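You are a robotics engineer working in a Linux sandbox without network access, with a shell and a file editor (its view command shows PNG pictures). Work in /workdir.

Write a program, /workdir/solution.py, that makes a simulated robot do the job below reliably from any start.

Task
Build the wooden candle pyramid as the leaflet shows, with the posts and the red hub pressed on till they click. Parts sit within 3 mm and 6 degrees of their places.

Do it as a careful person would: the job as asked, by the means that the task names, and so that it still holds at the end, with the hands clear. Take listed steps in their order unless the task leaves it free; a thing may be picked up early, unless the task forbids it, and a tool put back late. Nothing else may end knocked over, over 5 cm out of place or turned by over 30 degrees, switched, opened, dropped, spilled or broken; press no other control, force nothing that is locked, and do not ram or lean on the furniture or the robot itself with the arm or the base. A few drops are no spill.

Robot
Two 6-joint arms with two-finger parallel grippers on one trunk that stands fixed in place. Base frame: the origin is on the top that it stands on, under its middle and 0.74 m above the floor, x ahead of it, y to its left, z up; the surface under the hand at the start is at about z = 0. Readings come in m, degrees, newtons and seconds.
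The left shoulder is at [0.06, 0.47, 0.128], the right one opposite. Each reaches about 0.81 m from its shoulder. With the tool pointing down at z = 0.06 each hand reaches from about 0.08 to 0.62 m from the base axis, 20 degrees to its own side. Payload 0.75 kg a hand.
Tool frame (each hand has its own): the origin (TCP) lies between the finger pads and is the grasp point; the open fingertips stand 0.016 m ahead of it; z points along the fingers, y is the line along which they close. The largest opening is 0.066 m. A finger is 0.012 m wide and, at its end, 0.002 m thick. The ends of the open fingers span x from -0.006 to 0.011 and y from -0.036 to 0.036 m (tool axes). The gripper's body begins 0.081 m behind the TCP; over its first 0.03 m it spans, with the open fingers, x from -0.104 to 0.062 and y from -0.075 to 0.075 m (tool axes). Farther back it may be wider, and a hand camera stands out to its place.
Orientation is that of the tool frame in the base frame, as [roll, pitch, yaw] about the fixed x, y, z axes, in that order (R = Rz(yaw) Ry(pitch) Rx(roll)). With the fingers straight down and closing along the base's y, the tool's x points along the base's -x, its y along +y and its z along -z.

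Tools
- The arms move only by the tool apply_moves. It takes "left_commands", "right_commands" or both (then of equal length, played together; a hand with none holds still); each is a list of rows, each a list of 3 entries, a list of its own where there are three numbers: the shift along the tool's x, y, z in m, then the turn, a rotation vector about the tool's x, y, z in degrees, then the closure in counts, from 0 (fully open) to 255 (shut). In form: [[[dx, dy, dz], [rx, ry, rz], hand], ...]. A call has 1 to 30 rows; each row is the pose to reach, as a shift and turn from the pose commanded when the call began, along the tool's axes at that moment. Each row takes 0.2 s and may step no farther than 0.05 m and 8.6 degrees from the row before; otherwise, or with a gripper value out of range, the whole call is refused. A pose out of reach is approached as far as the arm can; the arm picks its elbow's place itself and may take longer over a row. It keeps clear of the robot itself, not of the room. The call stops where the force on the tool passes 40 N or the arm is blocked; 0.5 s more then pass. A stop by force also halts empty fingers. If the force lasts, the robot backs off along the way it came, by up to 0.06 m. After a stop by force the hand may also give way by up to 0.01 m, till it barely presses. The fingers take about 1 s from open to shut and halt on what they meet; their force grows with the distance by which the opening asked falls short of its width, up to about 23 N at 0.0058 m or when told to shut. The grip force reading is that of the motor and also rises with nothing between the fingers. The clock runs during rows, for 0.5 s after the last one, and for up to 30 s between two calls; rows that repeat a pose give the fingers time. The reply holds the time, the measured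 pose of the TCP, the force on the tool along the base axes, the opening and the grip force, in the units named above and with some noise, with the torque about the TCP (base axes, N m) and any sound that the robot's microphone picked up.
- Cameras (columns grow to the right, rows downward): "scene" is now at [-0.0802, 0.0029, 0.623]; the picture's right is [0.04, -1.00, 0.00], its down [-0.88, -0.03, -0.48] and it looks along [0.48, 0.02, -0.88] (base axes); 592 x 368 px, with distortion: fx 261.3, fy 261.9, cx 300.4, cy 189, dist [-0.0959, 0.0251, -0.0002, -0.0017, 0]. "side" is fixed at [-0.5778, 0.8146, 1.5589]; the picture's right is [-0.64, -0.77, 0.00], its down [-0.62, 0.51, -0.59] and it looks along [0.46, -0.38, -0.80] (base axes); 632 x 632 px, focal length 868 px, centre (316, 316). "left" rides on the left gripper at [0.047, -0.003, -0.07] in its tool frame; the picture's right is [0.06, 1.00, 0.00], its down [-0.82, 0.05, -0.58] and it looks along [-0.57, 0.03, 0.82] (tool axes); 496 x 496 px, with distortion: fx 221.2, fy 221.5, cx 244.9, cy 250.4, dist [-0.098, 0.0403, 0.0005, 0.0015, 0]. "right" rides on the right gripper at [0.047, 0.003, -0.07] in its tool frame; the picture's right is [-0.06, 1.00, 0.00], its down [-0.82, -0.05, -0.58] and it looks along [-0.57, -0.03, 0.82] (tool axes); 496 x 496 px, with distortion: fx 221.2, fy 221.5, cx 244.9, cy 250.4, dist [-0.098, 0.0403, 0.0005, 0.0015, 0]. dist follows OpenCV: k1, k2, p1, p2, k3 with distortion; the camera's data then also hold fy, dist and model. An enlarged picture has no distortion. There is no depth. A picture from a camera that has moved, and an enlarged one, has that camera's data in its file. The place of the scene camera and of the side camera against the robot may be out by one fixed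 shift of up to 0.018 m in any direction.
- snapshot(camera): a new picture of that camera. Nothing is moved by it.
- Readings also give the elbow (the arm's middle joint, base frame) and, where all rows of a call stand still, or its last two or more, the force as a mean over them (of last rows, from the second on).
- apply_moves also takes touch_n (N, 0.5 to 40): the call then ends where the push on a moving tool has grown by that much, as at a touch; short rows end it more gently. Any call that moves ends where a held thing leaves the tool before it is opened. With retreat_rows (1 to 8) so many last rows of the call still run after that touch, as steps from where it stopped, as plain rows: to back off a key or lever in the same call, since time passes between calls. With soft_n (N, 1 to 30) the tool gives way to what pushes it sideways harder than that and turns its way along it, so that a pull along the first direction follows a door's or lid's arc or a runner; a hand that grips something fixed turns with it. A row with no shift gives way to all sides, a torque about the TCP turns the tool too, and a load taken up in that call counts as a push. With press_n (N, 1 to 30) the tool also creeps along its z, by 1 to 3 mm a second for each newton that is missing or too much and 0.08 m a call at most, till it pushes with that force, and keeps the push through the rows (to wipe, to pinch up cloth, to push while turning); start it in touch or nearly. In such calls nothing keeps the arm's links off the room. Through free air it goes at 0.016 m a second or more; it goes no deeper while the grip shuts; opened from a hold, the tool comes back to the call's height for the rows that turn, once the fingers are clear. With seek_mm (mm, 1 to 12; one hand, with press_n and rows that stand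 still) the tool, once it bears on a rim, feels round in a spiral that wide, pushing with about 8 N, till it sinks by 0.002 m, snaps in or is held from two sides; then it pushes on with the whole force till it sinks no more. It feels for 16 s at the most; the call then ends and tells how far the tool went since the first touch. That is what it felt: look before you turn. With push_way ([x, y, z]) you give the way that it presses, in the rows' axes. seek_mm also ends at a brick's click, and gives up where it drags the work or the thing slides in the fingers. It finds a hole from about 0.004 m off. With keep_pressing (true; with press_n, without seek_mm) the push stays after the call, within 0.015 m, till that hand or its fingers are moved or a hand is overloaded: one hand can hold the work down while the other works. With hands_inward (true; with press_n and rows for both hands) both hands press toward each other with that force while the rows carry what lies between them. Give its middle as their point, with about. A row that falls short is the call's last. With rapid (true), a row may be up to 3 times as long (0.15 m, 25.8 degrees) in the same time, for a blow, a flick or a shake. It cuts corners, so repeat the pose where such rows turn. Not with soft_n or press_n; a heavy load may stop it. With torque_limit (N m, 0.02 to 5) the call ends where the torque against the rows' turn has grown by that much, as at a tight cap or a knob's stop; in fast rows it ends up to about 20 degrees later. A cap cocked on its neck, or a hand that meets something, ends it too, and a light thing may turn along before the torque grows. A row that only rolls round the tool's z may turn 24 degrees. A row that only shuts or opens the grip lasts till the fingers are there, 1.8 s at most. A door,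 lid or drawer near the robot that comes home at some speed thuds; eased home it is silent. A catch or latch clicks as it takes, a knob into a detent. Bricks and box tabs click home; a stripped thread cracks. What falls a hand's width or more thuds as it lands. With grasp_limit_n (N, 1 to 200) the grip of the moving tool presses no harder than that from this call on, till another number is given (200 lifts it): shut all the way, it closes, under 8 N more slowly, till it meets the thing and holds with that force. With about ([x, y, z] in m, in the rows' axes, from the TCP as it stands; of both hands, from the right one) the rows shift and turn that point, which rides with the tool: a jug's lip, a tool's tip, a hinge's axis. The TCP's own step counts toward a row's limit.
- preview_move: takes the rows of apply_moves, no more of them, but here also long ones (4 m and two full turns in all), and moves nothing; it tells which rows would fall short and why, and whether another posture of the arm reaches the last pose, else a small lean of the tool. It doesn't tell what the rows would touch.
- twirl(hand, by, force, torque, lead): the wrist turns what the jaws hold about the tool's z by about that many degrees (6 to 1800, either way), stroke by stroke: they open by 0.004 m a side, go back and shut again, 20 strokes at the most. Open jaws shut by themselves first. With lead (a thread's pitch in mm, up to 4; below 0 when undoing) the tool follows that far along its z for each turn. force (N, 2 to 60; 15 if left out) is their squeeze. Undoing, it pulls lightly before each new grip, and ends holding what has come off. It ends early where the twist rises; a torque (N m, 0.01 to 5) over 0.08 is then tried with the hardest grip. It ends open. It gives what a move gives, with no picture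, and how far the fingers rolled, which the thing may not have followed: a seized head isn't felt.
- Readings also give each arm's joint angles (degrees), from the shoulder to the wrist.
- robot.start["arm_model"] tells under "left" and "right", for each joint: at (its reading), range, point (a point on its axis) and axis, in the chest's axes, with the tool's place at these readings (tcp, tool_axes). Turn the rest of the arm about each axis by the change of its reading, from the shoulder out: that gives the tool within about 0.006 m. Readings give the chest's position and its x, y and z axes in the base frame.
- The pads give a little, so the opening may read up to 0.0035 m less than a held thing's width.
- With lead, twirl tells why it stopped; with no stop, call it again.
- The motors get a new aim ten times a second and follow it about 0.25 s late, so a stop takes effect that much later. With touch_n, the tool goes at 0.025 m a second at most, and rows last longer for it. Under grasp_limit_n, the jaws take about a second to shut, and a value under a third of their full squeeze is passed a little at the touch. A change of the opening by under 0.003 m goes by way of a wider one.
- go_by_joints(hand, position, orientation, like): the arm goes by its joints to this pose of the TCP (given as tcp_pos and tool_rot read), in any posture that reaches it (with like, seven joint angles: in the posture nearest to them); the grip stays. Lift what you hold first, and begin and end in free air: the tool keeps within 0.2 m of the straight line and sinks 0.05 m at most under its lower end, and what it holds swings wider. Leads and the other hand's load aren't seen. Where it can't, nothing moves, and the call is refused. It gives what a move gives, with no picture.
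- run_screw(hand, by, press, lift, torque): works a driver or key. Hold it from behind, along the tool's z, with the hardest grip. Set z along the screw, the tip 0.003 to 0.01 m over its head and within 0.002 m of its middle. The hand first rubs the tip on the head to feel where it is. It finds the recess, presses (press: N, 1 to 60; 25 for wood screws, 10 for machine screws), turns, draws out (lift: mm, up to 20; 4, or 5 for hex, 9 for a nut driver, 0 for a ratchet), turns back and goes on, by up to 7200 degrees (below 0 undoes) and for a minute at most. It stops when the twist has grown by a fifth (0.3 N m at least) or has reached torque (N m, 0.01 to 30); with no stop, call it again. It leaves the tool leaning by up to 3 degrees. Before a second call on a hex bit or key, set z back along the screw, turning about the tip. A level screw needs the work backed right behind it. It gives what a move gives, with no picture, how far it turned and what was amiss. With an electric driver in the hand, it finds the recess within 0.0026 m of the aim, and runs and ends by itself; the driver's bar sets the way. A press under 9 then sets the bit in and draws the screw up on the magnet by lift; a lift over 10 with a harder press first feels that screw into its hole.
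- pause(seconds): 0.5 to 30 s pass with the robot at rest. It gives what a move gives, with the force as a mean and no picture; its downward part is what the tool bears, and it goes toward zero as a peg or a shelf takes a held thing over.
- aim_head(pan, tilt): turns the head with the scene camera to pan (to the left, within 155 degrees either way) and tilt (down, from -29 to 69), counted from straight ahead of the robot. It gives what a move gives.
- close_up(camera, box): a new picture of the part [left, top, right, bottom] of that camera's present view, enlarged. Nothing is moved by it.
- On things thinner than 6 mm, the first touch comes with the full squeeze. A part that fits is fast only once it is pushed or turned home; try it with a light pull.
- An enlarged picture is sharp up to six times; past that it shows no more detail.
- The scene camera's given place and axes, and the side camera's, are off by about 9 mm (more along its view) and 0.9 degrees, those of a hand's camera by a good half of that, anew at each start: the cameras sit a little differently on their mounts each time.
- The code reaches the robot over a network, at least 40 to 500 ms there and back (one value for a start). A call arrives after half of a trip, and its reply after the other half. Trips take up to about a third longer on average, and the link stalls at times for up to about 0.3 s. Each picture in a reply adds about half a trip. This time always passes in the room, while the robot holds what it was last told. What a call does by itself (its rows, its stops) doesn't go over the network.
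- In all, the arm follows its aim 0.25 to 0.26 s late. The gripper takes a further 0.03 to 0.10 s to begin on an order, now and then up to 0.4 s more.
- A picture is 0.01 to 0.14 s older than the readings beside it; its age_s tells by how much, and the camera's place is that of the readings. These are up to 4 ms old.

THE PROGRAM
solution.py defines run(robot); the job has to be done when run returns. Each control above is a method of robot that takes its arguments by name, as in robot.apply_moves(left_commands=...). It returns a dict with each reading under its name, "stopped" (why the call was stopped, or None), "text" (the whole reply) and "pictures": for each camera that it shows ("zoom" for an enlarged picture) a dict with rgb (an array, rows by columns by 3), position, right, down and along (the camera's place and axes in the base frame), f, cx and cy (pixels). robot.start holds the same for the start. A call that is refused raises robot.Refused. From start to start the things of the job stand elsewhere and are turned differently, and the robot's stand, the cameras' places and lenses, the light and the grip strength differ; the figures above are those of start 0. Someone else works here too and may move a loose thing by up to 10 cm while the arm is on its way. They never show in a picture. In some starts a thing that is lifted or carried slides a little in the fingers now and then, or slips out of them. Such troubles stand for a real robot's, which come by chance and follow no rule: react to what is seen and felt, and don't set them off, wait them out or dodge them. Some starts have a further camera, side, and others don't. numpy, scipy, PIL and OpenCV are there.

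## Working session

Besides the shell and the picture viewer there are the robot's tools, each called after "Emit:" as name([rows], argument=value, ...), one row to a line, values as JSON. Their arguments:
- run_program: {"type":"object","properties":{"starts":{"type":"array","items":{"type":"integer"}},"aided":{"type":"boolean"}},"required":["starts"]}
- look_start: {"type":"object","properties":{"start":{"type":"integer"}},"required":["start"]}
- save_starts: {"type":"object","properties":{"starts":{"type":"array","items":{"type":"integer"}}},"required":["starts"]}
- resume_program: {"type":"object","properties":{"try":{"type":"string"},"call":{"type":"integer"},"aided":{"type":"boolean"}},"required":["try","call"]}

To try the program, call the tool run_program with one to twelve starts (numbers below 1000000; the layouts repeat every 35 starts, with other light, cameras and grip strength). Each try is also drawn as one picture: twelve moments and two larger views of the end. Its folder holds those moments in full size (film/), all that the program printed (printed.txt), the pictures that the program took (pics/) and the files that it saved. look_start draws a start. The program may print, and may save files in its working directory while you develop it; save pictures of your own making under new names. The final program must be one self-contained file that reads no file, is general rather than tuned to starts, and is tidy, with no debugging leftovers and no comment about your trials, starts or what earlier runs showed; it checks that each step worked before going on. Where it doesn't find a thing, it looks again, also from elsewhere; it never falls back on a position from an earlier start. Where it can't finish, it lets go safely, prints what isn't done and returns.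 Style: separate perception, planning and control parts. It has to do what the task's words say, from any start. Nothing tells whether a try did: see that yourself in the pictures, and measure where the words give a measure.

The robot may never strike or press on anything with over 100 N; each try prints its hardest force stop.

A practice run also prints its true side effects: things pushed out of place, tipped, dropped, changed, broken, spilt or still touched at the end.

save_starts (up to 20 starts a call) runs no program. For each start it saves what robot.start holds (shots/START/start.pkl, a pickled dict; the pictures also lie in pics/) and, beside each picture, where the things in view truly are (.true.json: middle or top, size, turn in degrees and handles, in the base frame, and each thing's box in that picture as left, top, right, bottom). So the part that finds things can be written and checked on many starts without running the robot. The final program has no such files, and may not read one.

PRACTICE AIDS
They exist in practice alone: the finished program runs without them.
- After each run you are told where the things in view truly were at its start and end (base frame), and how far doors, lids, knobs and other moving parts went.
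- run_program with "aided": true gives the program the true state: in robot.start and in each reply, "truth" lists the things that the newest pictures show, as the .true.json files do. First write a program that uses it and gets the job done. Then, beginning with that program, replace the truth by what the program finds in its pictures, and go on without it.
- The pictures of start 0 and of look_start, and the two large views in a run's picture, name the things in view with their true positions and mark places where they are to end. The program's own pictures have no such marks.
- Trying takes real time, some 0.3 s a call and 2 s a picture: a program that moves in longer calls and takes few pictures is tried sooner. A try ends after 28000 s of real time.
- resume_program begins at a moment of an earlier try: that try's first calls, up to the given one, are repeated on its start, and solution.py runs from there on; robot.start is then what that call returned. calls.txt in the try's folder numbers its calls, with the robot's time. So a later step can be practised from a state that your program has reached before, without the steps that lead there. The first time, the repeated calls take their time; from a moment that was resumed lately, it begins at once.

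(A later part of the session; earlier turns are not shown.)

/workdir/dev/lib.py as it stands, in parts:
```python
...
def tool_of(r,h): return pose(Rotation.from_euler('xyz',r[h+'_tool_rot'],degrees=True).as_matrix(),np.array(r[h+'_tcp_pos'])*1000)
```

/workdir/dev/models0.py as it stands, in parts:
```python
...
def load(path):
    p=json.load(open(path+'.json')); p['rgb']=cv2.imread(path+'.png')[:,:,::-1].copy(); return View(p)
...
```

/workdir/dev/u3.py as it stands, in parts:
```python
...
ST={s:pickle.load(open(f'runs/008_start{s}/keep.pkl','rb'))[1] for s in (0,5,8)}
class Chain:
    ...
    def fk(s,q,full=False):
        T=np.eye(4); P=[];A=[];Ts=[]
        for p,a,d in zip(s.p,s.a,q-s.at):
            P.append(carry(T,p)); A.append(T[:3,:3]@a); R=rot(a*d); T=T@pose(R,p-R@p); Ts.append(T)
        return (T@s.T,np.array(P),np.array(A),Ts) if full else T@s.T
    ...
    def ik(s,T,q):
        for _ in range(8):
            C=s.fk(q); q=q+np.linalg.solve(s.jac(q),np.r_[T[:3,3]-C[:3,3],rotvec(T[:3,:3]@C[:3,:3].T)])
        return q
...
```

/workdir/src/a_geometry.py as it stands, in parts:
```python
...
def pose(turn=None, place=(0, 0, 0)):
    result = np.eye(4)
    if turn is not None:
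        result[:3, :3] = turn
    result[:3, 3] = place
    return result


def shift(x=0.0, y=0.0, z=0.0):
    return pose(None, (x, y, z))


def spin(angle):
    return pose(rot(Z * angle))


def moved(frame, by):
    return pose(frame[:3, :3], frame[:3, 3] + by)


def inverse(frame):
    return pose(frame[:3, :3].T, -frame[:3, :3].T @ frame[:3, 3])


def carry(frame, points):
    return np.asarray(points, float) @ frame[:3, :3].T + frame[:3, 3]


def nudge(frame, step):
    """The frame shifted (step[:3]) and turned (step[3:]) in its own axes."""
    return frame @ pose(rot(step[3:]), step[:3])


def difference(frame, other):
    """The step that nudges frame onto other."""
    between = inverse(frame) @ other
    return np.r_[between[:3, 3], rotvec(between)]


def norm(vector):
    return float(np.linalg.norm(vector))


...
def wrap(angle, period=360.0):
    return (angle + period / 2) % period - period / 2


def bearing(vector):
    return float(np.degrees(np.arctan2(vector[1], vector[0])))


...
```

```bash
cd /workdir; export OMP_NUM_THREADS=1; cat > dev/u4.py <<'E'
__name__='x'; exec(open('/workdir/dev/u3.py').read())
CH={(s,h):Chain(ST[s],h) for s in (0,5,8) for h in('left','right')}
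def grav(c,q):
    T,P,A,Ts=c.fk(q,True)
    ms=[(1,(P[1]+P[2])/2,.8),(2,(P[2]+P[3])/2,.35),(3,(P[3]+P[4])/2,.45),(4,(P[4]+P[5])/2,.12),(5,carry(T,[-10,0,-100]),.8)]
    return np.array([sum(np.cross((p-P[j])/1000,[0,0,-9.81*m])@A[j] for k,p,m in ms if k>=j) for j in range(6)])
for d in D:
    c=CH[d['s'],d['h']]; qr=np.array(d['r'][d['h']+'_joint angles'])[[0,1,3,4,5,6]]; d['q']=c.ik(d['tool'],qr); d['g']=grav(c,d['q'])
    d['qc']=c.ik(pose(d['cmd'][1],d['cmd'][0]*1000),d['q'])
D=[d for d in D if d['sup']>.7]
def run(use):
  for s in (0,5,8):
    ds=[d for d in D if d['s']==s]
    def res(x,raw=False):
        out=[]; W=ds[0]['W']@shift(x[0],x[1],0)@spin(x[2])
        for d in ds:
            p=x[3:].reshape(2,-1)[int(d['h']=='right')]; c=CH[s,d['h']]
            dq=p[:6]+p[12:18]*d['g']+p[18:24]*np.tanh(d['g']/.1)+p[24:30]*np.clip(d['qc']-d['q'],-1,1)
            T=nudge(c.fk(d['q']+dq),p[6:12]); F=d['M']@inverse(T)@W
            e=difference(d['frame'],F); L=np.linalg.cholesky(np.linalg.inv(np.linalg.inv(d['info']*.05)+np.diag([.04]*3+[.01]*3)))
            out.append(e if raw else L.T@e)
        if raw: return np.array(out)
        sd=np.r_[[2]*6,[use[0]]*3,[use[0]/4]*3,[use[1]*k for k in (1,.5,.5,1,1,1)],[use[2]]*6,[use[3]]*6]+1e-4
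        return np.r_[np.concatenate(out),x[:3]/.3,x[3:]/np.r_[sd,sd]]
    r=least_squares(res,np.zeros(63),max_nfev=5); e=res(r.x,True)
    print(use,s,'rms',np.sqrt((e**2).mean(0)),'cost',round(2*r.cost/len(ds),2),r.x[:3])
    if use[-1]:
      for p in r.x[3:].reshape(2,-1): print('   off',p[:6],'tool',p[6:12],'\n      grav',p[12:18],'sgn',p[18:24],'fr',p[24:30])
run((0,0,0,0,0)); run((2,0,0,0,0)); run((2,1,0,0,1)); run((2,1,.5,.3,1))
E
time python3 dev/u4.py
```

```text
(0, 0, 0, 0, 0) 0 rms [0.5  0.48 0.52 0.25 0.34 0.16] cost 5.92 [ 0.94 -1.12 -0.1 ]
(0, 0, 0, 0, 0) 5 rms [0.65 0.79 0.82 0.26 0.22 0.16] cost 9.41 [-0.7   0.6   0.09]
(0, 0, 0, 0, 0) 8 rms [0.44 0.6  0.47 0.14 0.12 0.23] cost 6.15 [ 1.74  1.38 -0.15]
(2, 0, 0, 0, 0) 0 rms [0.39 0.29 0.4  0.16 0.2  0.12] cost 3.29 [ 0.03 -1.71 -0.14]
(2, 0, 0, 0, 0) 5 rms [0.34 0.41 0.37 0.22 0.14 0.11] cost 2.85 [-0.43 -1.34 -0.15]
(2, 0, 0, 0, 0) 8 rms [0.31 0.45 0.42 0.12 0.13 0.11] cost 2.73 [ 0.89 -0.37 -0.23]
(2, 1, 0, 0, 1) 0 rms [0.39 0.26 0.33 0.18 0.19 0.12] cost 2.69 [ 0.05 -0.93 -0.18]
   off [-0.36  0.24 -0.86  0.52  0.55 -0.97] tool [ 1.19 -0.07  0.33 -0.03 -0.    0.06] 
      grav [ 0.   -0.02  0.21 -0.13 -0.01 -0.13] sgn [-0. -0. -0. -0. -0. -0.] fr [ 0. -0.  0.  0. -0. -0.]
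   off [ 0.84  0.28 -0.89 -2.77  1.42  0.26] tool [ 0.65  0.01  1.66 -0.26  0.2   0.02] 
      grav [ 0.   -0.02  0.06 -0.17  0.21 -0.17] sgn [-0.  0. -0.  0.  0. -0.] fr [ 0. -0.  0.  0.  0.  0.]
(2, 1, 0, 0, 1) 5 rms [0.31 0.38 0.34 0.21 0.17 0.1 ] cost 2.3 [-0.14 -0.58 -0.24]
   off [ 1.14  0.64 -0.56 -3.21  0.6  -0.47] tool [0.55 0.21 2.26 0.03 0.24 0.03] 
      grav [-0.   -0.04 -0.01  0.01  0.43  0.12] sgn [ 0.  0. -0.  0.  0.  0.] fr [-0. -0.  0.  0. -0. -0.]
   off [ 0.21  0.27 -0.25 -0.91  1.01  2.3 ] tool [1.14 0.63 0.89 0.05 0.25 0.14] 
      grav [ 0.   -0.01 -0.06 -0.08  0.17 -0.19] sgn [ 0.  0. -0.  0. -0. -0.] fr [-0. -0.  0.  0.  0.  0.]
(2, 1, 0, 0, 1) 8 rms [0.31 0.46 0.42 0.09 0.17 0.12] cost 2.51 [ 0.36 -0.32 -0.18]
   off [-0.25 -0.2  -0.91  1.14  0.28  0.5 ] tool [ 1.35  0.02  0.61 -0.05 -0.03 -0.03] 
      grav [-0.    0.02  0.17  0.1  -0.22  0.05] sgn [ 0. -0. -0. -0. -0.  0.] fr [ 0. -0.  0.  0. -0.  0.]
   off [ 0.28  0.54  0.48 -1.47  0.34 -4.43] tool [ 0.63  0.81 -0.43  0.25  0.03 -0.28] 
      grav [-0.   -0.02 -0.12 -0.17  0.1  -0.1 ] sgn [ 0.  0.  0.  0.  0. -0.] fr [ 0. -0.  0.  0.  0. -0.]
(2, 1, 0.5, 0.3, 1) 0 rms [0.29 0.25 0.32 0.19 0.17 0.11] cost 1.89 [-0.04 -0.61 -0.15]
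   off [-0.39  0.23 -0.84  0.52  0.59 -1.01] tool [ 1.16  0.06  0.09 -0.01 -0.02  0.06] 
      grav [-0.   -0.02  0.21 -0.09  0.05 -0.08] sgn [ 0.    0.02 -0.05 -0.01 -0.03 -0.2 ] fr [ 0.05  0.03  0.07  0.06  0.06 -0.13]
   off [ 0.85  0.46  0.04 -2.83  1.31  0.24] tool [ 0.18 -0.27  1.51 -0.37  0.07  0.02] 
      grav [ 0.   -0.03 -0.2  -0.73  0.18 -0.03] sgn [ 0.    0.03  0.    0.26  0.29 -0.07] fr [0.11 0.02 0.06 0.12 0.02 0.11]
(2, 1, 0.5, 0.3, 1) 5 rms [0.27 0.39 0.35 0.16 0.15 0.1 ] cost 1.83 [-0.26 -0.4  -0.2 ]
   off [ 1.11  0.54 -0.47 -3.22  0.61 -0.46] tool [0.34 0.34 2.01 0.07 0.21 0.03] 
      grav [-0.   -0.03 -0.03 -0.03  0.32 -0.01] sgn [-0.    0.03 -0.03  0.03  0.03 -0.03] fr [ 0.   -0.02  0.05  0.12  0.03 -0.12]
   off [ 0.23  0.33 -0.15 -0.95  1.09  2.32] tool [ 0.77  0.02  0.67 -0.09  0.15  0.15] 
      grav [-0.   -0.01 -0.09 -0.03  0.27  0.  ] sgn [ 0.    0.02 -0.01  0.06 -0.01  0.01] fr [ 0.03 -0.01  0.03  0.09  0.1   0.09]
(2, 1, 0.5, 0.3, 1) 8 rms [0.3  0.47 0.39 0.12 0.14 0.12] cost 2.12 [ 0.15 -0.19 -0.25]
   off [-0.28 -0.26 -1.28  1.14  0.35  0.4 ] tool [ 1.44  0.38  0.71  0.01 -0.11 -0.03] 
      grav [ 0.    0.03  0.26  0.29 -0.03 -0.  ] sgn [-0.   -0.02 -0.08 -0.04 -0.03 -0.01] fr [ 0.07 -0.01  0.04  0.17  0.02  0.15]
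   off [ 0.31  0.51  0.31 -1.52  0.35 -4.37] tool [ 0.07  0.61 -0.39  0.21 -0.07 -0.27] 
      grav [ 0.   -0.02 -0.09 -0.37  0.04 -0.05] sgn [-0.    0.03  0.02  0.14  0.06 -0.12] fr [ 0.04 -0.    0.03  0.13  0.06 -0.11]
real	4m32.710s
user	4m32.337s
sys	0m0.253s
```

```bash
cd /workdir; export OMP_NUM_THREADS=1
cat > src/e_arm.py <<'E'


# ======================================================================================
# The arms' kinematics
# ======================================================================================

SIDES = {'left': 1, 'right': -1}
ELBOW = np.array([59.55, 0, 300])
FOREARM, WRIST_TO_TCP = 300, 199.8
JOINT_AXES = (Z, Y, Y, Z, Y, Z)
JOINT_RANGE = np.array([(-170, 170), (-100, 68), (16, 170), (-170, 170), (-100, 122), (-170, 170)])


class Kinematics:
    """One arm. Its joints turn about z, y, y, z, y, z; with all at zero it points straight up."""

    def __init__(self, side):
        self.shoulder = np.array([60, 470 * side, 128.0])
        self.links = (self.shoulder, 0 * Z, ELBOW, FOREARM * Z, 0 * Z, 0 * Z)

    def frames(self, joints):
        """The frame after each joint, and last the tool's."""
        frames = [np.eye(4)]
        for link, axis, angle in zip(self.links, JOINT_AXES, joints):
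            frames.append(frames[-1] @ pose(rot(axis * angle), link))
        return frames[1:] + [frames[-1] @ shift(z=WRIST_TO_TCP)]

    def forward(self, joints):
        return self.frames(joints)[-1]

    def jacobian(self, joints):
        """The tool's step, in its own axes, for a degree of each joint."""
        *frames, tool = self.frames(joints)
        axes = np.array([frame[:3, :3] @ axis for frame, axis in zip(frames, JOINT_AXES)])
        levers = tool[:3, 3] - np.array([frame[:3, 3] for frame in frames])
        return np.c_[np.radians(np.cross(axes, levers)) @ tool[:3, :3], axes @ tool[:3, :3]].T

    def solve(self, tool):
        """The joints for a tool pose, elbow up and wrist bent down; None if it is too far."""
        wrist = tool[:3, 3] - WRIST_TO_TCP * tool[:3, 2] - self.shoulder
        out, upper = np.hypot(wrist[0], wrist[1]), norm(ELBOW)
        cosine = (out ** 2 + wrist[2] ** 2 - upper ** 2 - FOREARM ** 2) / (2 * upper * FOREARM)
        if abs(cosine) > 1:
            return None
        bend, offset = np.arccos(cosine), np.arctan2(ELBOW[0], ELBOW[2])
        lean = np.arctan2(out, wrist[2]) - np.arctan2(FOREARM * np.sin(bend), upper + FOREARM * cosine)
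        swing, lean, bend = bearing(wrist), np.degrees(lean - offset), np.degrees(bend + offset)
        rest = (rot(Z * swing) @ rot(Y * (lean + bend))).T @ tool[:3, :3]
        return np.array([swing, lean, bend, bearing(rest[:, 2]), np.degrees(np.arccos(np.clip(rest[2, 2], -1, 1))),
                         bearing((-rest[2, 0], rest[2, 1]))])


def aimed(yaw, pitch=0.0, roll=0.0):
    """A tool orientation: fingers down, leaning by pitch toward yaw, with the camera behind them."""
    return rot(Z * yaw) @ rot(Y * (180 - pitch)) @ rot(X * roll)
E
cat > dev/bot2.py <<'E'
exec(open('/workdir/dev/lib.py').read())
class H:
    def __init__(s,robot,h):
        s.r=robot; s.h=h; s.k=Kinematics(SIDES[h]); s.last=robot.start; s.cmd=s.tool(); s.grip=0
    def tool(s): return tool_of(s.last,s.h)
    def q(s): return s.k.solve(s.tool())
    def sync(s,T):
        s.last=s.r.go_by_joints(hand=s.h,position=list(T[:3,3]/1000),orientation=list(Rotation.from_matrix(T[:3,:3]).as_euler('xyz',degrees=True))); s.cmd=T; return s.last
    def rows(s,Ts,**k):
        rows=[]
        for T in Ts:
            d=difference(s.cmd,T); rows.append([list(d[:3]/1000),list(d[3:]),int(s.grip)])
        s.last=s.r.apply_moves(**{s.h+'_commands':rows},**k); s.cmd=Ts[-1]
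        if s.last['stopped']: print('STOPPED',s.last['stopped']); s.cmd=s.tool()
        return s.last
    def line(s,T,step=30,astep=7,hold=0,**k):
        d=difference(s.cmd,T); n=int(max(1,np.ceil(norm(d[:3])/step),np.ceil(norm(d[3:])/astep)))
        Ts=[nudge(s.cmd,d*i/n) for i in range(1,n+1)]+[T]*hold
        for i in range(0,len(Ts),30): s.rows(Ts[i:i+30],**k)
        return s.last
    def jrows(s,qs,**k): return s.rows([s.k.forward(q) for q in qs],**k)
E
cat > solution.py <<'E'
exec(open('/workdir/dev/bot2.py').read())
def run(robot):
    log=[]
    for h,sg in (('right',-1),('left',1)):
        a=H(robot,h); print(a.q(),robot.start[h+'_joint angles'])
        T=pose(aimed(-50*sg,25),(330,60*sg,200)); r=a.sync(T)
        if h=='right': print(r['text'])
        q0=a.k.solve(T); print(q0,a.q()-q0)
        for t in (1,3,10):
            a.last=robot.pause(seconds=t); print('pause',t,a.q()-q0)
        for x in list(np.arange(0.25,3.1,.25))+list(np.arange(2.75,-3.1,-.25))+list(np.arange(-2.75,0.1,.25)):
            qc=q0+x*np.array([.5,1,-1,.5,.5,.5]); a.jrows([qc]); log.append((h,qc-q0,a.q()-q0,a.last[h+'_ft_force'],a.last['time']))
        for t in (1,3,10):
            a.last=robot.pause(seconds=t); print('pause',t,a.q()-q0)
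        if h=='right': print(a.line(a.cmd)['text'])
        a.line(pose(aimed(0),(300,400*sg,230)))
    pickle.dump(log,open('log.pkl','wb'))
E
python3 -c "
exec(open('/workdir/dev/lib.py').read())
for i in range(0,20,4):
    st=pickle.load(open(f'shots/{i}/start.pkl','rb'))
    for h in SIDES:
        k=Kinematics(SIDES[h]); T=tool_of(st,h); q=k.solve(T); print(q,st['arm_model'][h]['at'],difference(k.forward(q),T).round(3).any(),st['arm_model'][h]['point'][1],T[:3,3],st[h+'_tool_rot'])
print(difference(k.forward(q),k.forward(q+[0,0,0,.1,0,0]))*10,k.jacobian(q)[:,3])
"
```

```text
[-41.07   8.75  81.8    0.07  90.44 -40.87] [41.07, 8.79, 0.0, 81.75, -0.04, 90.47, 40.84] False [0.06, 0.47, 0.0] [362.5 206.7 212.8] [179.3, -0.7, 179.8]
[53.   21.76 62.99 -0.   96.24 52.9 ] [53.0, 21.72, 0.0, 63.06, 0.03, 96.19, 52.86] False [0.06, -0.47, 0.0] [ 337.9 -101.2  212.2] [-179.2, -0.6, -179.9]
[-56.71  47.75  17.47   0.03 115.73 -56.5 ] [56.7, 47.99, 0.0, 17.0, 0.03, 115.95, 56.42] False [0.06, 0.47, 0.0] [351.6  26.  211.6] [179.2, -0.5, 179.8]
[ 49.24   0.5   73.65  -0.02 106.63  49.03] [49.27, 0.47, 0.0, 73.72, 0.01, 106.64, 49.05] False [0.06, -0.47, 0.0] [ 287.3 -206.4  309.6] [-179.4, -0.5, -179.8]
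[-52.46  18.48  68.13   0.03  94.25 -52.25] [52.46, 18.59, 0.0, 67.99, 0.01, 94.36, 52.19] False [0.06, 0.47, 0.0] [333.1 114.8 211.6] [179.3, -0.5, 179.8]
[50.58  8.35 76.62 -0.06 95.89 50.27] [50.57, 8.31, 0.0, 76.71, 0.0, 95.9, 50.26] False [0.06, -0.47, 0.0] [ 313.1 -162.4  242.7] [-179.3, -0.5, -179.7]
[-52.82  20.26  65.34   0.01  95.41 -52.52] [52.83, 20.23, 0.0, 65.4, 0.01, 95.35, 52.5] False [0.06, 0.47, 0.0] [335.2 107.2 212.1] [179.2, -0.6, 179.7]
[ 51.28  13.65  65.92   0.01 101.21  50.88] [51.27, 13.67, 0.0, 65.89, 0.06, 101.25, 50.85] False [0.06, -0.47, 0.0] [ 323.3 -141.5  260. ] [-179.4, -0.5, -179.6]
[-54.78  31.08  48.15   0.04 101.85 -54.47] [54.78, 31.03, 0.0, 48.25, 0.03, 101.79, 54.44] False [0.06, 0.47, 0.0] [346.6  64.2 210.5] [179.1, -0.6, 179.7]
[50.2   5.25 79.68 -0.07 95.92 49.89] [50.15, 5.26, 0.0, 79.72, -0.01, 95.88, 49.86] False [0.06, -0.47, 0.0] [ 305.1 -176.2  248. ] [-179.3, -0.5, -179.7]
[ 2.65  2.23 -0.   -0.64  0.76 -0.1 ] [ 2.65  2.23  0.   -0.64  0.76 -0.1 ]
```

Emit:
run_program(starts=[0,3], aided=true)

```text
start 0: the program ran to its end; ended at 176 s after 113 calls; force stops 0; side effects: none; picture: runs/009_start0/film.png
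truly, at the start (base frame, m): pyramid base middle [0.394, -0.011, 0.016], turned -68.0 degrees; turntable middle [0.498, -0.279, 0.076], turned -177.0 degrees; wooden snowman middle [0.282, -0.396, 0.025], turned 106.0 degrees; wooden snowman middle [0.134, 0.05, 0.025], turned 170.0 degrees; wooden snowman middle [0.241, -0.255, 0.025], turned -145.0 degrees; small red candle middle [0.472, -0.178, 0.028], turned -52.0 degrees; small red candle middle [0.179, 0.044, 0.028], turned -81.0 degrees; red crossbar middle [0.255, 0.41, 0.006], turned -165.0 degrees; wooden vane middle [0.266, 0.544, 0.006], turned -34.0 degrees; wooden vane middle [0.145, 0.254, 0.006], turned 170.0 degrees; wooden vane middle [0.369, 0.343, 0.02], turned -180.0 degrees; wooden vane middle [0.266, 0.196, 0.006], turned 114.0 degrees; wooden vane middle [0.503, 0.31, 0.006], turned -126.0 degrees; wooden vane middle [0.494, 0.209, 0.006], turned 152.0 degrees; turned post middle [0.231, -0.109, 0.061], turned -92.0 degrees; turned post middle [0.508, -0.381, 0.061], turned -85.0 degrees
truly, at the end (base frame, m): pyramid base middle [0.394, -0.011, 0.016], turned -68.0 degrees; turntable middle [0.498, -0.279, 0.076], turned -177.0 degrees; wooden snowman middle [0.282, -0.396, 0.025], turned 106.0 degrees; wooden snowman middle [0.134, 0.05, 0.025], turned 170.0 degrees; wooden snowman middle [0.241, -0.255, 0.025], turned -145.0 degrees; small red candle middle [0.472, -0.178, 0.028], turned -52.0 degrees; small red candle middle [0.179, 0.044, 0.028], turned -81.0 degrees; red crossbar middle [0.255, 0.41, 0.006], turned -165.0 degrees; wooden vane middle [0.266, 0.544, 0.006], turned -34.0 degrees; wooden vane middle [0.145, 0.254, 0.006], turned 170.0 degrees; wooden vane middle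 [0.369, 0.343, 0.02], turned -180.0 degrees; wooden vane middle [0.266, 0.196, 0.006], turned 114.0 degrees; wooden vane middle [0.503, 0.31, 0.006], turned -126.0 degrees; wooden vane middle [0.494, 0.209, 0.006], turned 152.0 degrees; turned post middle [0.231, -0.109, 0.061], turned -92.0 degrees; turned post middle [0.508, -0.381, 0.061], turned -85.0 degrees
[53.   21.76 62.99 -0.   96.24 52.9 ] [53.0, 21.7, 0.0, 63.1, 0.0, 96.2, 52.9]
time: 1.6
left_tcp_pos: [0.3626, 0.2065, 0.2128]
left_tool_rot: [179.3, -0.7, 179.9]
left_ft_force: [-1.3, 1.1, -0.9]
left_torque: [0.0, -0.13, 0.0]
left_finger_gap: 0.0659
left_grip_force: 0.1
left_joint angles: [41.1, 8.8, 0.0, 81.7, 0.0, 90.5, 40.9]
left_elbow: [0.139, 0.4009, 0.4118]
right_tcp_pos: [0.3309, -0.0596, 0.1847]
right_tool_rot: [-179.9, 22.8, -130.3]
right_ft_force: [4.7, 8.2, 1.9]
right_torque: [-0.14, 0.1, -0.03]
right_finger_gap: 0.0662
right_grip_force: 0.1
right_joint angles: [57.9, 11.5, 0.0, 86.4, -3.8, 59.6, 9.4]
right_elbow: [0.1227, -0.3719, 0.4064]
chest position: [-0.0001, -0.0001, 0.1279]
chest axes: [[1.0, 0.0, 0.0], [0.0, 1.0, 0.0], [0.0, 0.0, 1.0]]
head pan, tilt: [2.1, 61.4]
[58.01  9.64 86.62 -3.94 59.01  9.29] [-0.11  1.8  -0.14  0.15  0.54  0.19]
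pause 1 [-0.11  1.62  0.12  0.08  0.26  0.04]
pause 3 [-0.08  1.54  0.21  0.07  0.26  0.08]
pause 10 [-0.05  1.33  0.38  0.04  0.2   0.12]
pause 1 [-0.12  0.63  0.38 -0.02  0.4  -0.13]
pause 3 [-0.13  0.7   0.23  0.1   0.47 -0.21]
pause 10 [-0.11  0.79  0.07  0.09  0.54 -0.19]
time: 85.2
left_tcp_pos: [0.3627, 0.2066, 0.2129]
left_tool_rot: [179.4, -0.8, 179.9]
left_ft_force: [-0.7, 0.4, -0.9]
left_mean force: [-0.27, 0.04, 0.18]
left_torque: [-0.02, 0.01, 0.0]
left_finger_gap: 0.0659
left_grip_force: 0.2
left_joint angles: [41.0, 8.8, 0.0, 81.7, 0.1, 90.5, 40.8]
left_elbow: [0.139, 0.4009, 0.4118]
right_tcp_pos: [0.3303, -0.0616, 0.1921]
right_tool_rot: [-179.8, 23.6, -129.9]
right_ft_force: [-1.5, -2.3, -0.8]
right_mean force: [-1.24, -1.67, -0.35]
right_torque: [0.04, -0.07, 0.01]
right_finger_gap: 0.0662
right_grip_force: 0.1
right_joint angles: [57.9, 10.4, 0.0, 86.7, -3.9, 59.6, 9.1]
right_elbow: [0.1186, -0.3767, 0.4116]
right joints allow a turn about the tool's z of: [160.0, -180.0]
chest position: [-0.0001, -0.0001, 0.1279]
chest axes: [[1.0, 0.0, 0.0], [0.0, 1.0, 0.0], [0.0, 0.0, 1.0]]
head pan, tilt: [2.1, 61.4]
[-41.07   8.75  81.8    0.07  90.44 -40.87] [41.1, 8.8, 0.0, 81.7, 0.0, 90.5, 40.8]
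[-58.01   9.64  86.62   3.94  59.01  -9.29] [ 0.13  0.05  0.24 -0.18  0.08 -0.35]
pause 1 [ 0.09  0.31  0.23 -0.01  0.17 -0.21]
pause 3 [ 0.05  0.36  0.23  0.11  0.24 -0.32]
pause 10 [ 0.06  0.46  0.26  0.02  0.29 -0.18]
pause 1 [-0.09  0.08  1.17 -0.09 -0.25 -0.11]
pause 3 [-0.06  0.2   0.92 -0.18 -0.14 -0.12]
pause 10 [-0.03  0.31  0.74 -0.18 -0.16 -0.08]

start 3: the program ran to its end; ended at 155 s after 113 calls; force stops 0; side effects: none; picture: runs/009_start3/film.png
truly, at the start (base frame, m): pyramid base middle [0.331, -0.063, 0.016], turned -88.0 degrees; turntable middle [0.431, -0.263, 0.076], turned -6.0 degrees; wooden snowman middle [0.438, -0.43, 0.025], turned -104.0 degrees; wooden snowman middle [0.516, -0.27, 0.025], turned 99.0 degrees; wooden snowman middle [0.278, -0.387, 0.025], turned 106.0 degrees; small red candle middle [0.403, -0.35, 0.028], turned 125.0 degrees; small red candle middle [0.297, -0.289, 0.028], turned 122.0 degrees; red crossbar middle [0.275, 0.159, 0.006], turned -90.0 degrees; wooden vane middle [0.502, 0.411, 0.006], turned 67.0 degrees; wooden vane middle [0.388, 0.448, 0.006], turned 62.0 degrees; wooden vane middle [0.285, 0.347, 0.006], turned 106.0 degrees; wooden vane middle [0.369, 0.193, 0.02], turned -180.0 degrees; wooden vane middle [0.493, 0.164, 0.006], turned -58.0 degrees; wooden vane middle [0.161, 0.151, 0.006], turned 125.0 degrees; turned post middle [0.245, -0.315, 0.061], turned -87.0 degrees; turned post middle [0.505, -0.463, 0.061], turned -88.0 degrees
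truly, at the end (base frame, m): pyramid base middle [0.331, -0.063, 0.016], turned -88.0 degrees; turntable middle [0.431, -0.263, 0.076], turned -6.0 degrees; wooden snowman middle [0.438, -0.43, 0.025], turned -104.0 degrees; wooden snowman middle [0.516, -0.27, 0.025], turned 99.0 degrees; wooden snowman middle [0.278, -0.387, 0.025], turned 106.0 degrees; small red candle middle [0.403, -0.35, 0.028], turned 125.0 degrees; small red candle middle [0.297, -0.289, 0.028], turned 122.0 degrees; red crossbar middle [0.275, 0.159, 0.006], turned -90.0 degrees; wooden vane middle [0.502, 0.411, 0.006], turned 67.0 degrees; wooden vane middle [0.388, 0.448, 0.006], turned 62.0 degrees; wooden vane middle [0.285, 0.347, 0.006], turned 106.0 degrees; wooden vane middle [0.369, 0.193, 0.02], turned -180.0 degrees; wooden vane middle [0.493, 0.164, 0.006], turned -58.0 degrees; wooden vane middle [0.161, 0.151, 0.006], turned 125.0 degrees; turned post middle [0.245, -0.315, 0.061], turned -87.0 degrees; turned post middle [0.505, -0.463, 0.061], turned -88.0 degrees
[ 49.28   0.51  72.11  -0.09 108.24  48.95] [49.2, 0.5, 0.0, 72.2, 0.0, 108.2, 48.9]
time: 1.8
left_tcp_pos: [0.2853, 0.0407, 0.2658]
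left_tool_rot: [179.1, -0.5, 179.7]
left_ft_force: [-2.2, 3.4, -2.1]
left_torque: [-0.12, -0.14, 0.01]
left_finger_gap: 0.0656
left_grip_force: 0.1
left_joint angles: [62.3, 32.7, 0.0, 34.4, 0.1, 113.9, 62.0]
left_elbow: [0.156, 0.2829, 0.3485]
right_tcp_pos: [0.3298, -0.0611, 0.197]
right_tool_rot: [179.7, 24.4, -130.4]
right_ft_force: [0.2, 1.0, 2.8]
right_torque: [-0.08, 0.11, -0.06]
right_finger_gap: 0.0659
right_grip_force: 0.0
right_joint angles: [57.9, 9.9, 0.0, 86.7, -3.6, 59.3, 9.3]
right_elbow: [0.1172, -0.3767, 0.4147]
chest position: [0.0002, 0.0, 0.1278]
chest axes: [[1.0, 0.0, 0.0], [0.0, 1.0, 0.0], [0.0, 0.0, 1.0]]
head pan, tilt: [-5.7, 63.8]
[58.01  9.64 86.62 -3.94 59.01  9.29] [-0.16  0.2   0.14  0.33  0.22  0.07]
pause 1 [-0.15  0.23  0.17  0.34  0.27  0.08]
pause 3 [-0.16  0.27  0.28  0.41  0.21 -0.05]
pause 10 [-0.13  0.39  0.42  0.3   0.16  0.05]
pause 1 [-0.08  0.18  0.94 -0.17  0.01 -0.1 ]
pause 3 [-0.07  0.26  0.78 -0.17  0.09 -0.1 ]
pause 10 [-0.03  0.35  0.64 -0.16  0.03 -0.16]
time: 75.2
left_tcp_pos: [0.2846, 0.0403, 0.2655]
left_tool_rot: [179.1, -0.6, 179.5]
left_ft_force: [0.3, 0.2, 0.3]
left_mean force: [-0.15, 0.05, 0.15]
left_torque: [0.04, 0.0, -0.01]
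left_finger_gap: 0.0659
left_grip_force: 0.1
left_joint angles: [62.3, 32.8, 0.0, 34.2, 0.2, 114.1, 61.9]
left_elbow: [0.157, 0.2814, 0.3486]
right_tcp_pos: [0.3295, -0.0622, 0.1927]
right_tool_rot: [-179.6, 24.0, -129.7]
right_ft_force: [-2.0, -2.4, -0.8]
right_mean force: [-1.63, -2.5, -0.57]
right_torque: [0.04, -0.04, 0.06]
right_finger_gap: 0.0659
right_grip_force: 0.1
right_joint angles: [58.0, 10.1, 0.0, 87.2, -4.1, 59.1, 9.1]
right_elbow: [0.1184, -0.3789, 0.4141]
right joints allow a turn about the tool's z of: [160.0, -180.0]
chest position: [0.0002, 0.0, 0.1278]
chest axes: [[1.0, 0.0, 0.0], [0.0, 1.0, 0.0], [0.0, 0.0, 1.0]]
head pan, tilt: [-5.7, 63.8]
[-62.33  32.68  34.34   0.08 113.96 -61.99] [62.3, 32.7, 0.0, 34.4, 0.0, 113.9, 62.0]
[-58.01   9.64  86.62   3.94  59.01  -9.29] [-0.08  1.86 -0.23 -0.13  0.68 -0.28]
pause 1 [-0.08  1.68  0.05 -0.09  0.38 -0.31]
pause 3 [-0.07  1.61  0.07 -0.09  0.43 -0.3 ]
pause 10 [-0.07  1.34  0.31 -0.05  0.26 -0.32]
pause 1 [-0.09  0.26  0.94 -0.05 -0.2  -0.22]
pause 3 [-0.03  0.32  0.8  -0.2  -0.14 -0.08]
pause 10 [-0.03  0.38  0.72 -0.13 -0.22 -0.2 ]
```

```bash
cd /workdir; export OMP_NUM_THREADS=1; python3 -c "import matplotlib" ; cat > dev/plot.py <<'E'
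import numpy as np, cv2
COL=[(200,0,0),(0,150,0),(0,0,220),(200,120,0),(160,0,160),(0,150,150),(90,90,90)]
def plot(series,title='',size=(400,300),equal=False):
    im=np.full((size[1],size[0],3),255,np.uint8)
    xs=np.concatenate([np.asarray(s[0],float) for s in series]); ys=np.concatenate([np.asarray(s[1],float) for s in series])
    x0,x1,y0,y1=xs.min(),xs.max()+1e-9,ys.min(),ys.max()+1e-9
    f=lambda x,y:(int(38+(x-x0)/(x1-x0)*(size[0]-48)),int(size[1]-20-(y-y0)/(y1-y0)*(size[1]-40)))
    for lo,hi,ax in((x0,x1,0),(y0,y1,1)):
        st=10**np.floor(np.log10((hi-lo)/3)); st*=[1,2,5,10][int(np.searchsorted([2,4,8],(hi-lo)/3/st*1.3))]
        for t in np.arange(np.ceil(lo/st)*st,hi,st):
            a,b=(f(t,y0),f(t,y1)) if ax==0 else (f(x0,t),f(x1,t)); cv2.line(im,a,b,(225,225,225))
            cv2.putText(im,f'{t:.3g}' if abs(t)>1e-9 else '0',(a[0]-8,size[1]-5) if ax==0 else (0,a[1]+4),0,.38,(0,0,0))
    for s,c in zip(series,COL*9):
        P=np.array([f(x,y) for x,y in zip(s[0],s[1])]); cv2.polylines(im,[P],False,c,1,cv2.LINE_AA)
        for p in P: cv2.circle(im,tuple(int(v) for v in p),2,c,-1)
    cv2.putText(im,title,(40,13),0,.45,(0,0,0)); return im
def sheet(ims,path,cols=3):
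    while len(ims)%cols: ims=ims+[ims[0]*0+255]
    cv2.imwrite(path,np.vstack([np.hstack(ims[i:i+cols]) for i in range(0,len(ims),cols)])[:,:,::-1])
E
cat > dev/u5.py <<'E'
exec(open('dev/plot.py').read()); import pickle
L=[[l for l in pickle.load(open(f'runs/009_start{s}/log.pkl','rb')) if l[0]==h] for s in(0,3) for h in('right','left')]
sheet([plot([([l[1][j] for l in g],[l[2][j] for l in g]) for g in L],f'J{j+1}') for j in range(6)],'pics/a.png')
E
rm -f pics/a.png; python3 dev/u5.py
```

```text
Traceback (most recent call last):
  File "<string>", line 1, in <module>
    import matplotlib
ModuleNotFoundError: No module named 'matplotlib'
```

View /workdir/pics/a.png

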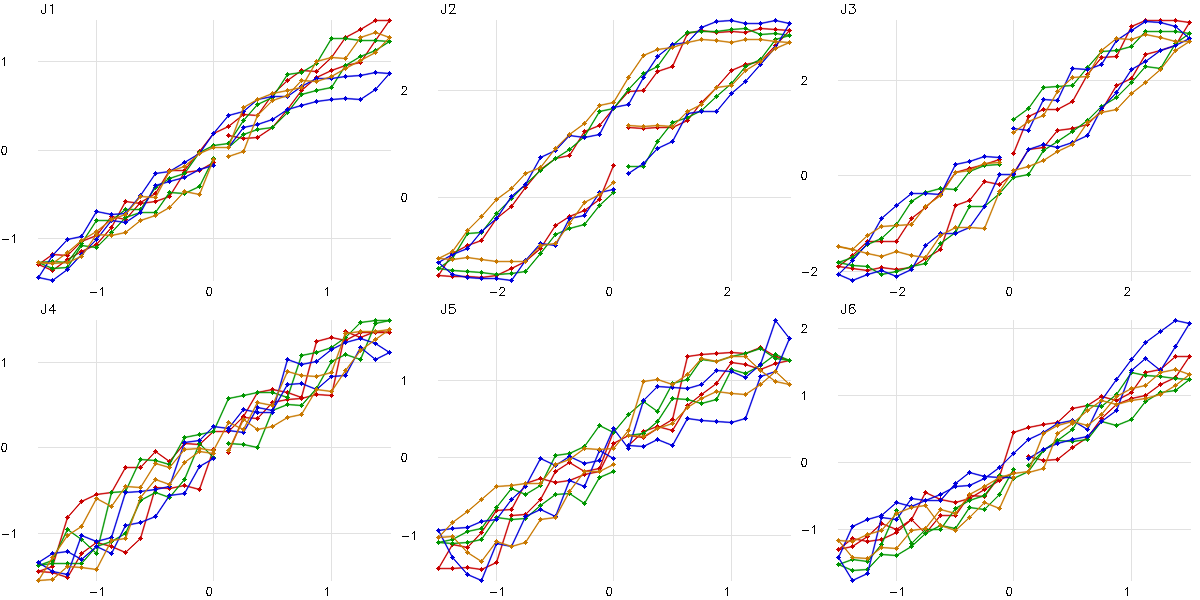

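```bash
cd /workdir; export OMP_NUM_THREADS=1; cat > solution.py <<'E'
exec(open('/workdir/dev/bot2.py').read())
def run(robot):
    log=[]
    h,sg='right',-1
    b=H(robot,'left'); b.sync(pose(aimed(0),(300,400,230)))
    a=H(robot,h)
    T=pose(aimed(-50*sg,25),(330,60*sg,200)); r=a.sync(T); q0=a.k.solve(T)
    for j in (0,1,3,4):
        e=np.eye(6)[j]; a.jrows([q0-3*e,q0-3*e,q0,q0])
        for x in np.arange(0,1.51,.06):
            a.jrows([q0+x*e]); log.append((j,x,a.q()-q0,a.last[h+'_ft_force'],a.last['time']))
    # repeatability of the same approach
    for i in range(8):
        a.line(moved(T,[0,0,25])); a.line(T); print('again',a.tool()[:3,3]-T[:3,3],a.q()-q0)
    d=np.array([.25,.8,.6,.25,.3,.25])
    for amp in ((1.5,1),(2,1.5,1.1,.8),(2,1.7,1.4,1.2,1,.8,.6,.4)):
      for i in range(5):
        a.line(moved(T,np.random.default_rng(i).normal(0,12,3)))
        a.jrows([q0]+[q0+d*k*(-1)**n for n,k in enumerate(amp) for _ in range(2)]+[q0]); print('shake',len(amp),a.tool()[:3,3]-T[:3,3],a.q()-q0)
    print({k:v for k,v in robot.snapshot(camera='right')['pictures']['right'].items() if k!='rgb'})
    pickle.dump(log,open('log.pkl','wb'))
E
```

```text
(no output)
```

Emit:
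run_program(starts=[0], aided=true)

```text
start 0: the program ran to its end; ended at 197 s after 157 calls; force stops 0; side effects: none; picture: runs/010_start0/film.png
truly, at the start (base frame, m): pyramid base middle [0.394, -0.011, 0.016], turned -68.0 degrees; turntable middle [0.498, -0.279, 0.076], turned -177.0 degrees; wooden snowman middle [0.282, -0.396, 0.025], turned 106.0 degrees; wooden snowman middle [0.134, 0.05, 0.025], turned 170.0 degrees; wooden snowman middle [0.241, -0.255, 0.025], turned -145.0 degrees; small red candle middle [0.472, -0.178, 0.028], turned -52.0 degrees; small red candle middle [0.179, 0.044, 0.028], turned -81.0 degrees; red crossbar middle [0.255, 0.41, 0.006], turned -165.0 degrees; wooden vane middle [0.266, 0.544, 0.006], turned -34.0 degrees; wooden vane middle [0.145, 0.254, 0.006], turned 170.0 degrees; wooden vane middle [0.369, 0.343, 0.02], turned -180.0 degrees; wooden vane middle [0.266, 0.196, 0.006], turned 114.0 degrees; wooden vane middle [0.503, 0.31, 0.006], turned -126.0 degrees; wooden vane middle [0.494, 0.209, 0.006], turned 152.0 degrees; turned post middle [0.231, -0.109, 0.061], turned -92.0 degrees; turned post middle [0.508, -0.381, 0.061], turned -85.0 degrees
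truly, at the end (base frame, m): pyramid base middle [0.394, -0.011, 0.016], turned -68.0 degrees; turntable middle [0.498, -0.279, 0.076], turned -177.0 degrees; wooden snowman middle [0.282, -0.396, 0.025], turned 106.0 degrees; wooden snowman middle [0.134, 0.05, 0.025], turned 170.0 degrees; wooden snowman middle [0.241, -0.255, 0.025], turned -145.0 degrees; small red candle middle [0.472, -0.178, 0.028], turned -52.0 degrees; small red candle middle [0.179, 0.044, 0.028], turned -81.0 degrees; red crossbar middle [0.255, 0.41, 0.006], turned -165.0 degrees; wooden vane middle [0.266, 0.544, 0.006], turned -34.0 degrees; wooden vane middle [0.145, 0.254, 0.006], turned 170.0 degrees; wooden vane middle [0.369, 0.343, 0.02], turned -180.0 degrees; wooden vane middle [0.266, 0.196, 0.006], turned 114.0 degrees; wooden vane middle [0.503, 0.31, 0.006], turned -126.0 degrees; wooden vane middle [0.494, 0.209, 0.006], turned 152.0 degrees; turned post middle [0.231, -0.109, 0.061], turned -92.0 degrees; turned post middle [0.508, -0.381, 0.061], turned -85.0 degrees
again [ 0.4  0.9 -6.9] [-0.05  1.03 -0.42  0.23  0.57 -0.13]
again [ 0.5  1.  -5.8] [-0.06  1.03 -0.63  0.24  0.78 -0.15]
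again [ 0.8  1.7 -3.8] [-0.03  1.02 -0.94  0.2   0.91 -0.12]
again [ 0.2  0.7 -7. ] [-0.05  0.98 -0.33  0.22  0.53 -0.12]
again [-0.2  0.6 -7.7] [-0.02  1.05 -0.35  0.24  0.68 -0.1 ]
again [-0.1  0.8 -6.5] [ 0.    1.01 -0.5   0.2   0.78 -0.26]
again [-0.4  0.8 -6.5] [ 0.04  0.98 -0.46  0.18  0.77 -0.21]
again [-0.3  0.4 -7.4] [-0.01  1.   -0.34  0.22  0.72 -0.27]
shake 2 [  1.2  -0.8 -11. ] [-0.18  1.01  0.37  0.02 -0.07 -0.27]
shake 2 [  0.2   0.4 -10.5] [-0.05  1.08  0.18  0.15  0.04 -0.14]
shake 2 [  1.3   1.2 -11.2] [-0.06  1.46 -0.28  0.03  0.32 -0.01]
shake 2 [ -0.2   0.8 -11.7] [ 0.02  1.19  0.23  0.15 -0.03  0.11]
shake 2 [  1.6   0.3 -11.1] [-0.14  1.23  0.08  0.    0.    0.22]
shake 4 [  0.5   0.  -12. ] [-0.07  1.21  0.24  0.05  0.07  0.18]
shake 4 [ 0.9 -1.1 -8.5] [-0.14  0.76  0.29 -0.05  0.07  0.05]
shake 4 [ 0.4  1.3 -8.9] [ 0.08  1.05 -0.   -0.12 -0.01  0.2 ]
shake 4 [  0.8   1.4 -12.4] [ 0.05  1.48 -0.07 -0.12  0.12  0.37]
shake 4 [  1.1   0.8 -12.8] [-0.04  1.48 -0.02 -0.03  0.16  0.43]
shake 8 [  0.1   2.2 -10.1] [ 0.06  1.28 -0.16  0.2   0.06 -0.08]
shake 8 [ -0.2   0.5 -11.8] [ 0.12  1.11  0.39 -0.19 -0.15  0.47]
shake 8 [  0.4   1.2 -10.7] [ 0.04  1.3  -0.12 -0.01  0.24  0.29]
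shake 8 [ -0.8   2.1 -11.8] [ 0.31  1.37  0.   -0.28  0.09  0.5 ]
shake 8 [ -0.7   1.1 -11.3] [0.13 1.18 0.16 0.04 0.07 0.17]
{'position': array([ 0.28, -0.11,  0.23]), 'right': array([-0.73,  0.68,  0.02]), 'down': array([0.37, 0.37, 0.85]), 'along': array([ 0.57,  0.63, -0.52]), 'f': 221.2, 'cx': 244.9, 'cy': 250.4, 'fy': 221.5, 'dist': array([-0.1 ,  0.04,  0.  ,  0.  ,  0.  ]), 'model': 'radial', 'age_s': 0.023}
```

```bash
cd /workdir; cat > dev/u5.py <<'E'
exec(open('dev/plot.py').read()); import pickle
L=pickle.load(open(f'runs/010_start0/log.pkl','rb'))
sheet([plot([([l[1] for l in L if l[0]==j],[l[2][k] for l in L if l[0]==j]) for k in range(6)],f'stepping J{j+1}',(550,350)) for j in (0,1,3,4)],'pics/a.png',2)
E
rm -f pics/a.png; python3 dev/u5.py
```

```text
(no output)
```

View /workdir/pics/a.png

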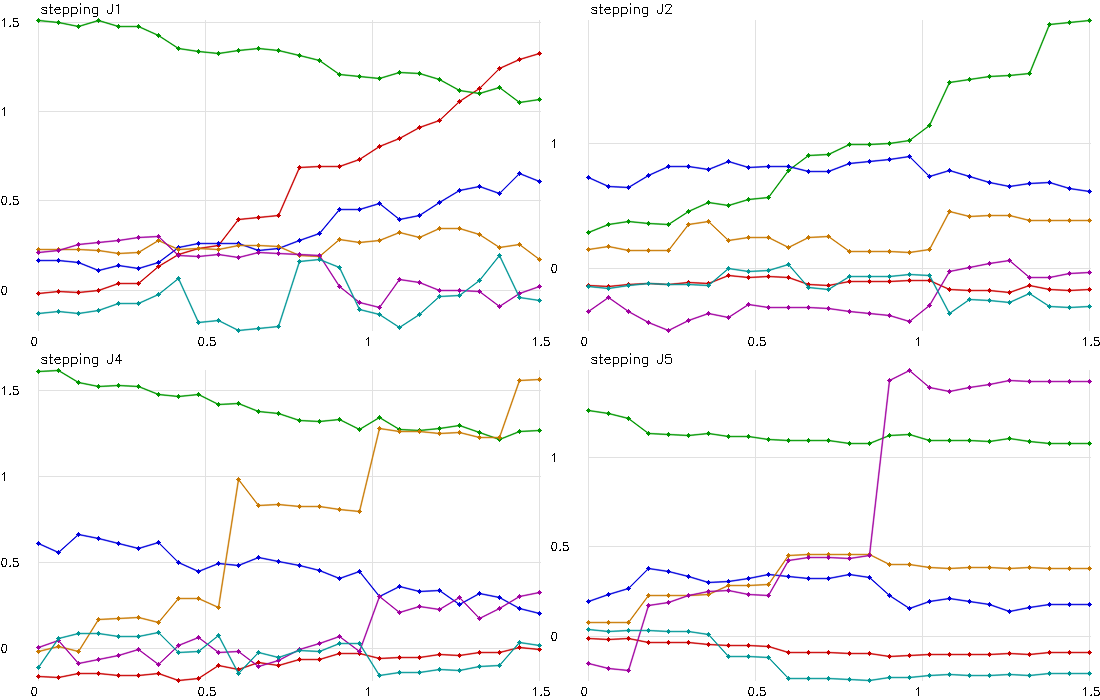

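```bash
cd /workdir; export OMP_NUM_THREADS=1
python3 - <<'E'
exec(open('/workdir/dev/lib.py').read())
for i in range(20):
    T={}
    for c in ('scene','side','left','right'):
        p=f'shots/{i}/pics/000_{c}.true.json'
        if os.path.exists(p):
            j=json.load(open(p)); j=j if isinstance(j,list) else j.get('things',j)
            for t in j: T[(t['name'],tuple(t['centre']))]=t
    b=[t for t in T.values() if t['name']=='pyramid base'][0]; c=np.array(b['centre'])*1000
    dl,dr=c[:2]-[60,470],c[:2]-[60,-470]
    st=pickle.load(open(f'shots/{i}/start.pkl','rb'))
    vs=[(int(norm(np.array(t['centre'][:2])*1000-[60,470]))) for t in T.values() if 'vane' in t['name'] or 'bar' in t['name']]
    us=[(int(norm(np.array(t['centre'][:2])*1000-[60,-470]))) for t in T.values() if not('vane' in t['name'] or 'bar' in t['name'] or 'base' in t['name'])]
    print(i,c[:2],b['yaw'],'L',int(norm(dl)),int(wrap(b['yaw']-bearing(dl),180)),'R',int(norm(dr)),int(wrap(b['yaw']-bearing(dr),180)),len(T),'side' in st['pictures'],min(vs),max(vs),min(us),max(us))
E
ls runs/005_start0/pics | head -40
```

```text
0 [394. -11.] -68.0 L 585 -12 R 567 58 16 True 204 506 234 527
1 [ 302. -104.] -15.0 L 622 52 R 438 -71 16 True 179 668 127 540
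2 [341.  -4.] -91.0 L 551 -31 R 544 30 16 True 183 638 218 471
3 [331. -63.] -88.0 L 597 -24 R 488 35 16 True 256 530 233 497
4 [286. -52.] 179.0 L 568 65 R 475 -62 16 True 149 528 214 516
5 [340.  23.] -90.0 L 527 -32 R 566 29 16 True 145 462 157 446
6 [398.  30.] -91.0 L 554 -38 R 603 33 16 True 221 461 196 589
7 [322.  34.] -90.0 L 508 -31 R 568 27 16 True 154 640 240 567
8 [340.  23.] -90.0 L 527 -32 R 566 29 16 True 160 505 228 734
9 [340.  23.] -90.0 L 527 -32 R 566 29 16 True 156 596 274 593
10 [257.  32.] -6.0 L 480 59 R 539 -74 16 True 152 371 155 560
11 [332.  30.] -89.0 L 517 -30 R 569 29 16 True 141 581 212 451
12 [214.  -1.] 80.0 L 495 -28 R 493 8 16 True 165 538 137 654
13 [383. -80.] -100.0 L 637 -40 R 506 29 16 True 185 488 227 558
14 [391.  32.] -90.0 L 549 -37 R 601 33 16 True 145 486 172 578
15 [340.  43.] 176.0 L 510 52 R 584 -65 16 True 199 611 224 436
16 [341.   8.] -93.0 L 540 -34 R 554 27 16 True 173 510 153 543
17 [290.  -5.] -90.0 L 527 -25 R 518 26 16 True 127 502 172 490
18 [294. -30.] 12.0 L 552 76 R 498 -49 16 True 185 637 237 638
19 [370. -10.] -157.0 L 571 80 R 554 -33 16 True 248 516 238 542
000_left.json
000_left.png
000_right.json
000_right.png
000_scene.json
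000_scene.png
000_side.json
000_side.png
005_scene.json
005_scene.png
006_zoom.json
006_zoom.png
008_scene.json
008_scene.png
009_zoom.json
009_zoom.png
011_scene.json
011_scene.png
012_zoom.json
012_zoom.png
014_scene.json
014_scene.png
015_zoom.json
015_zoom.png
016_left.json
016_left.png
019_left.json
019_left.png
```

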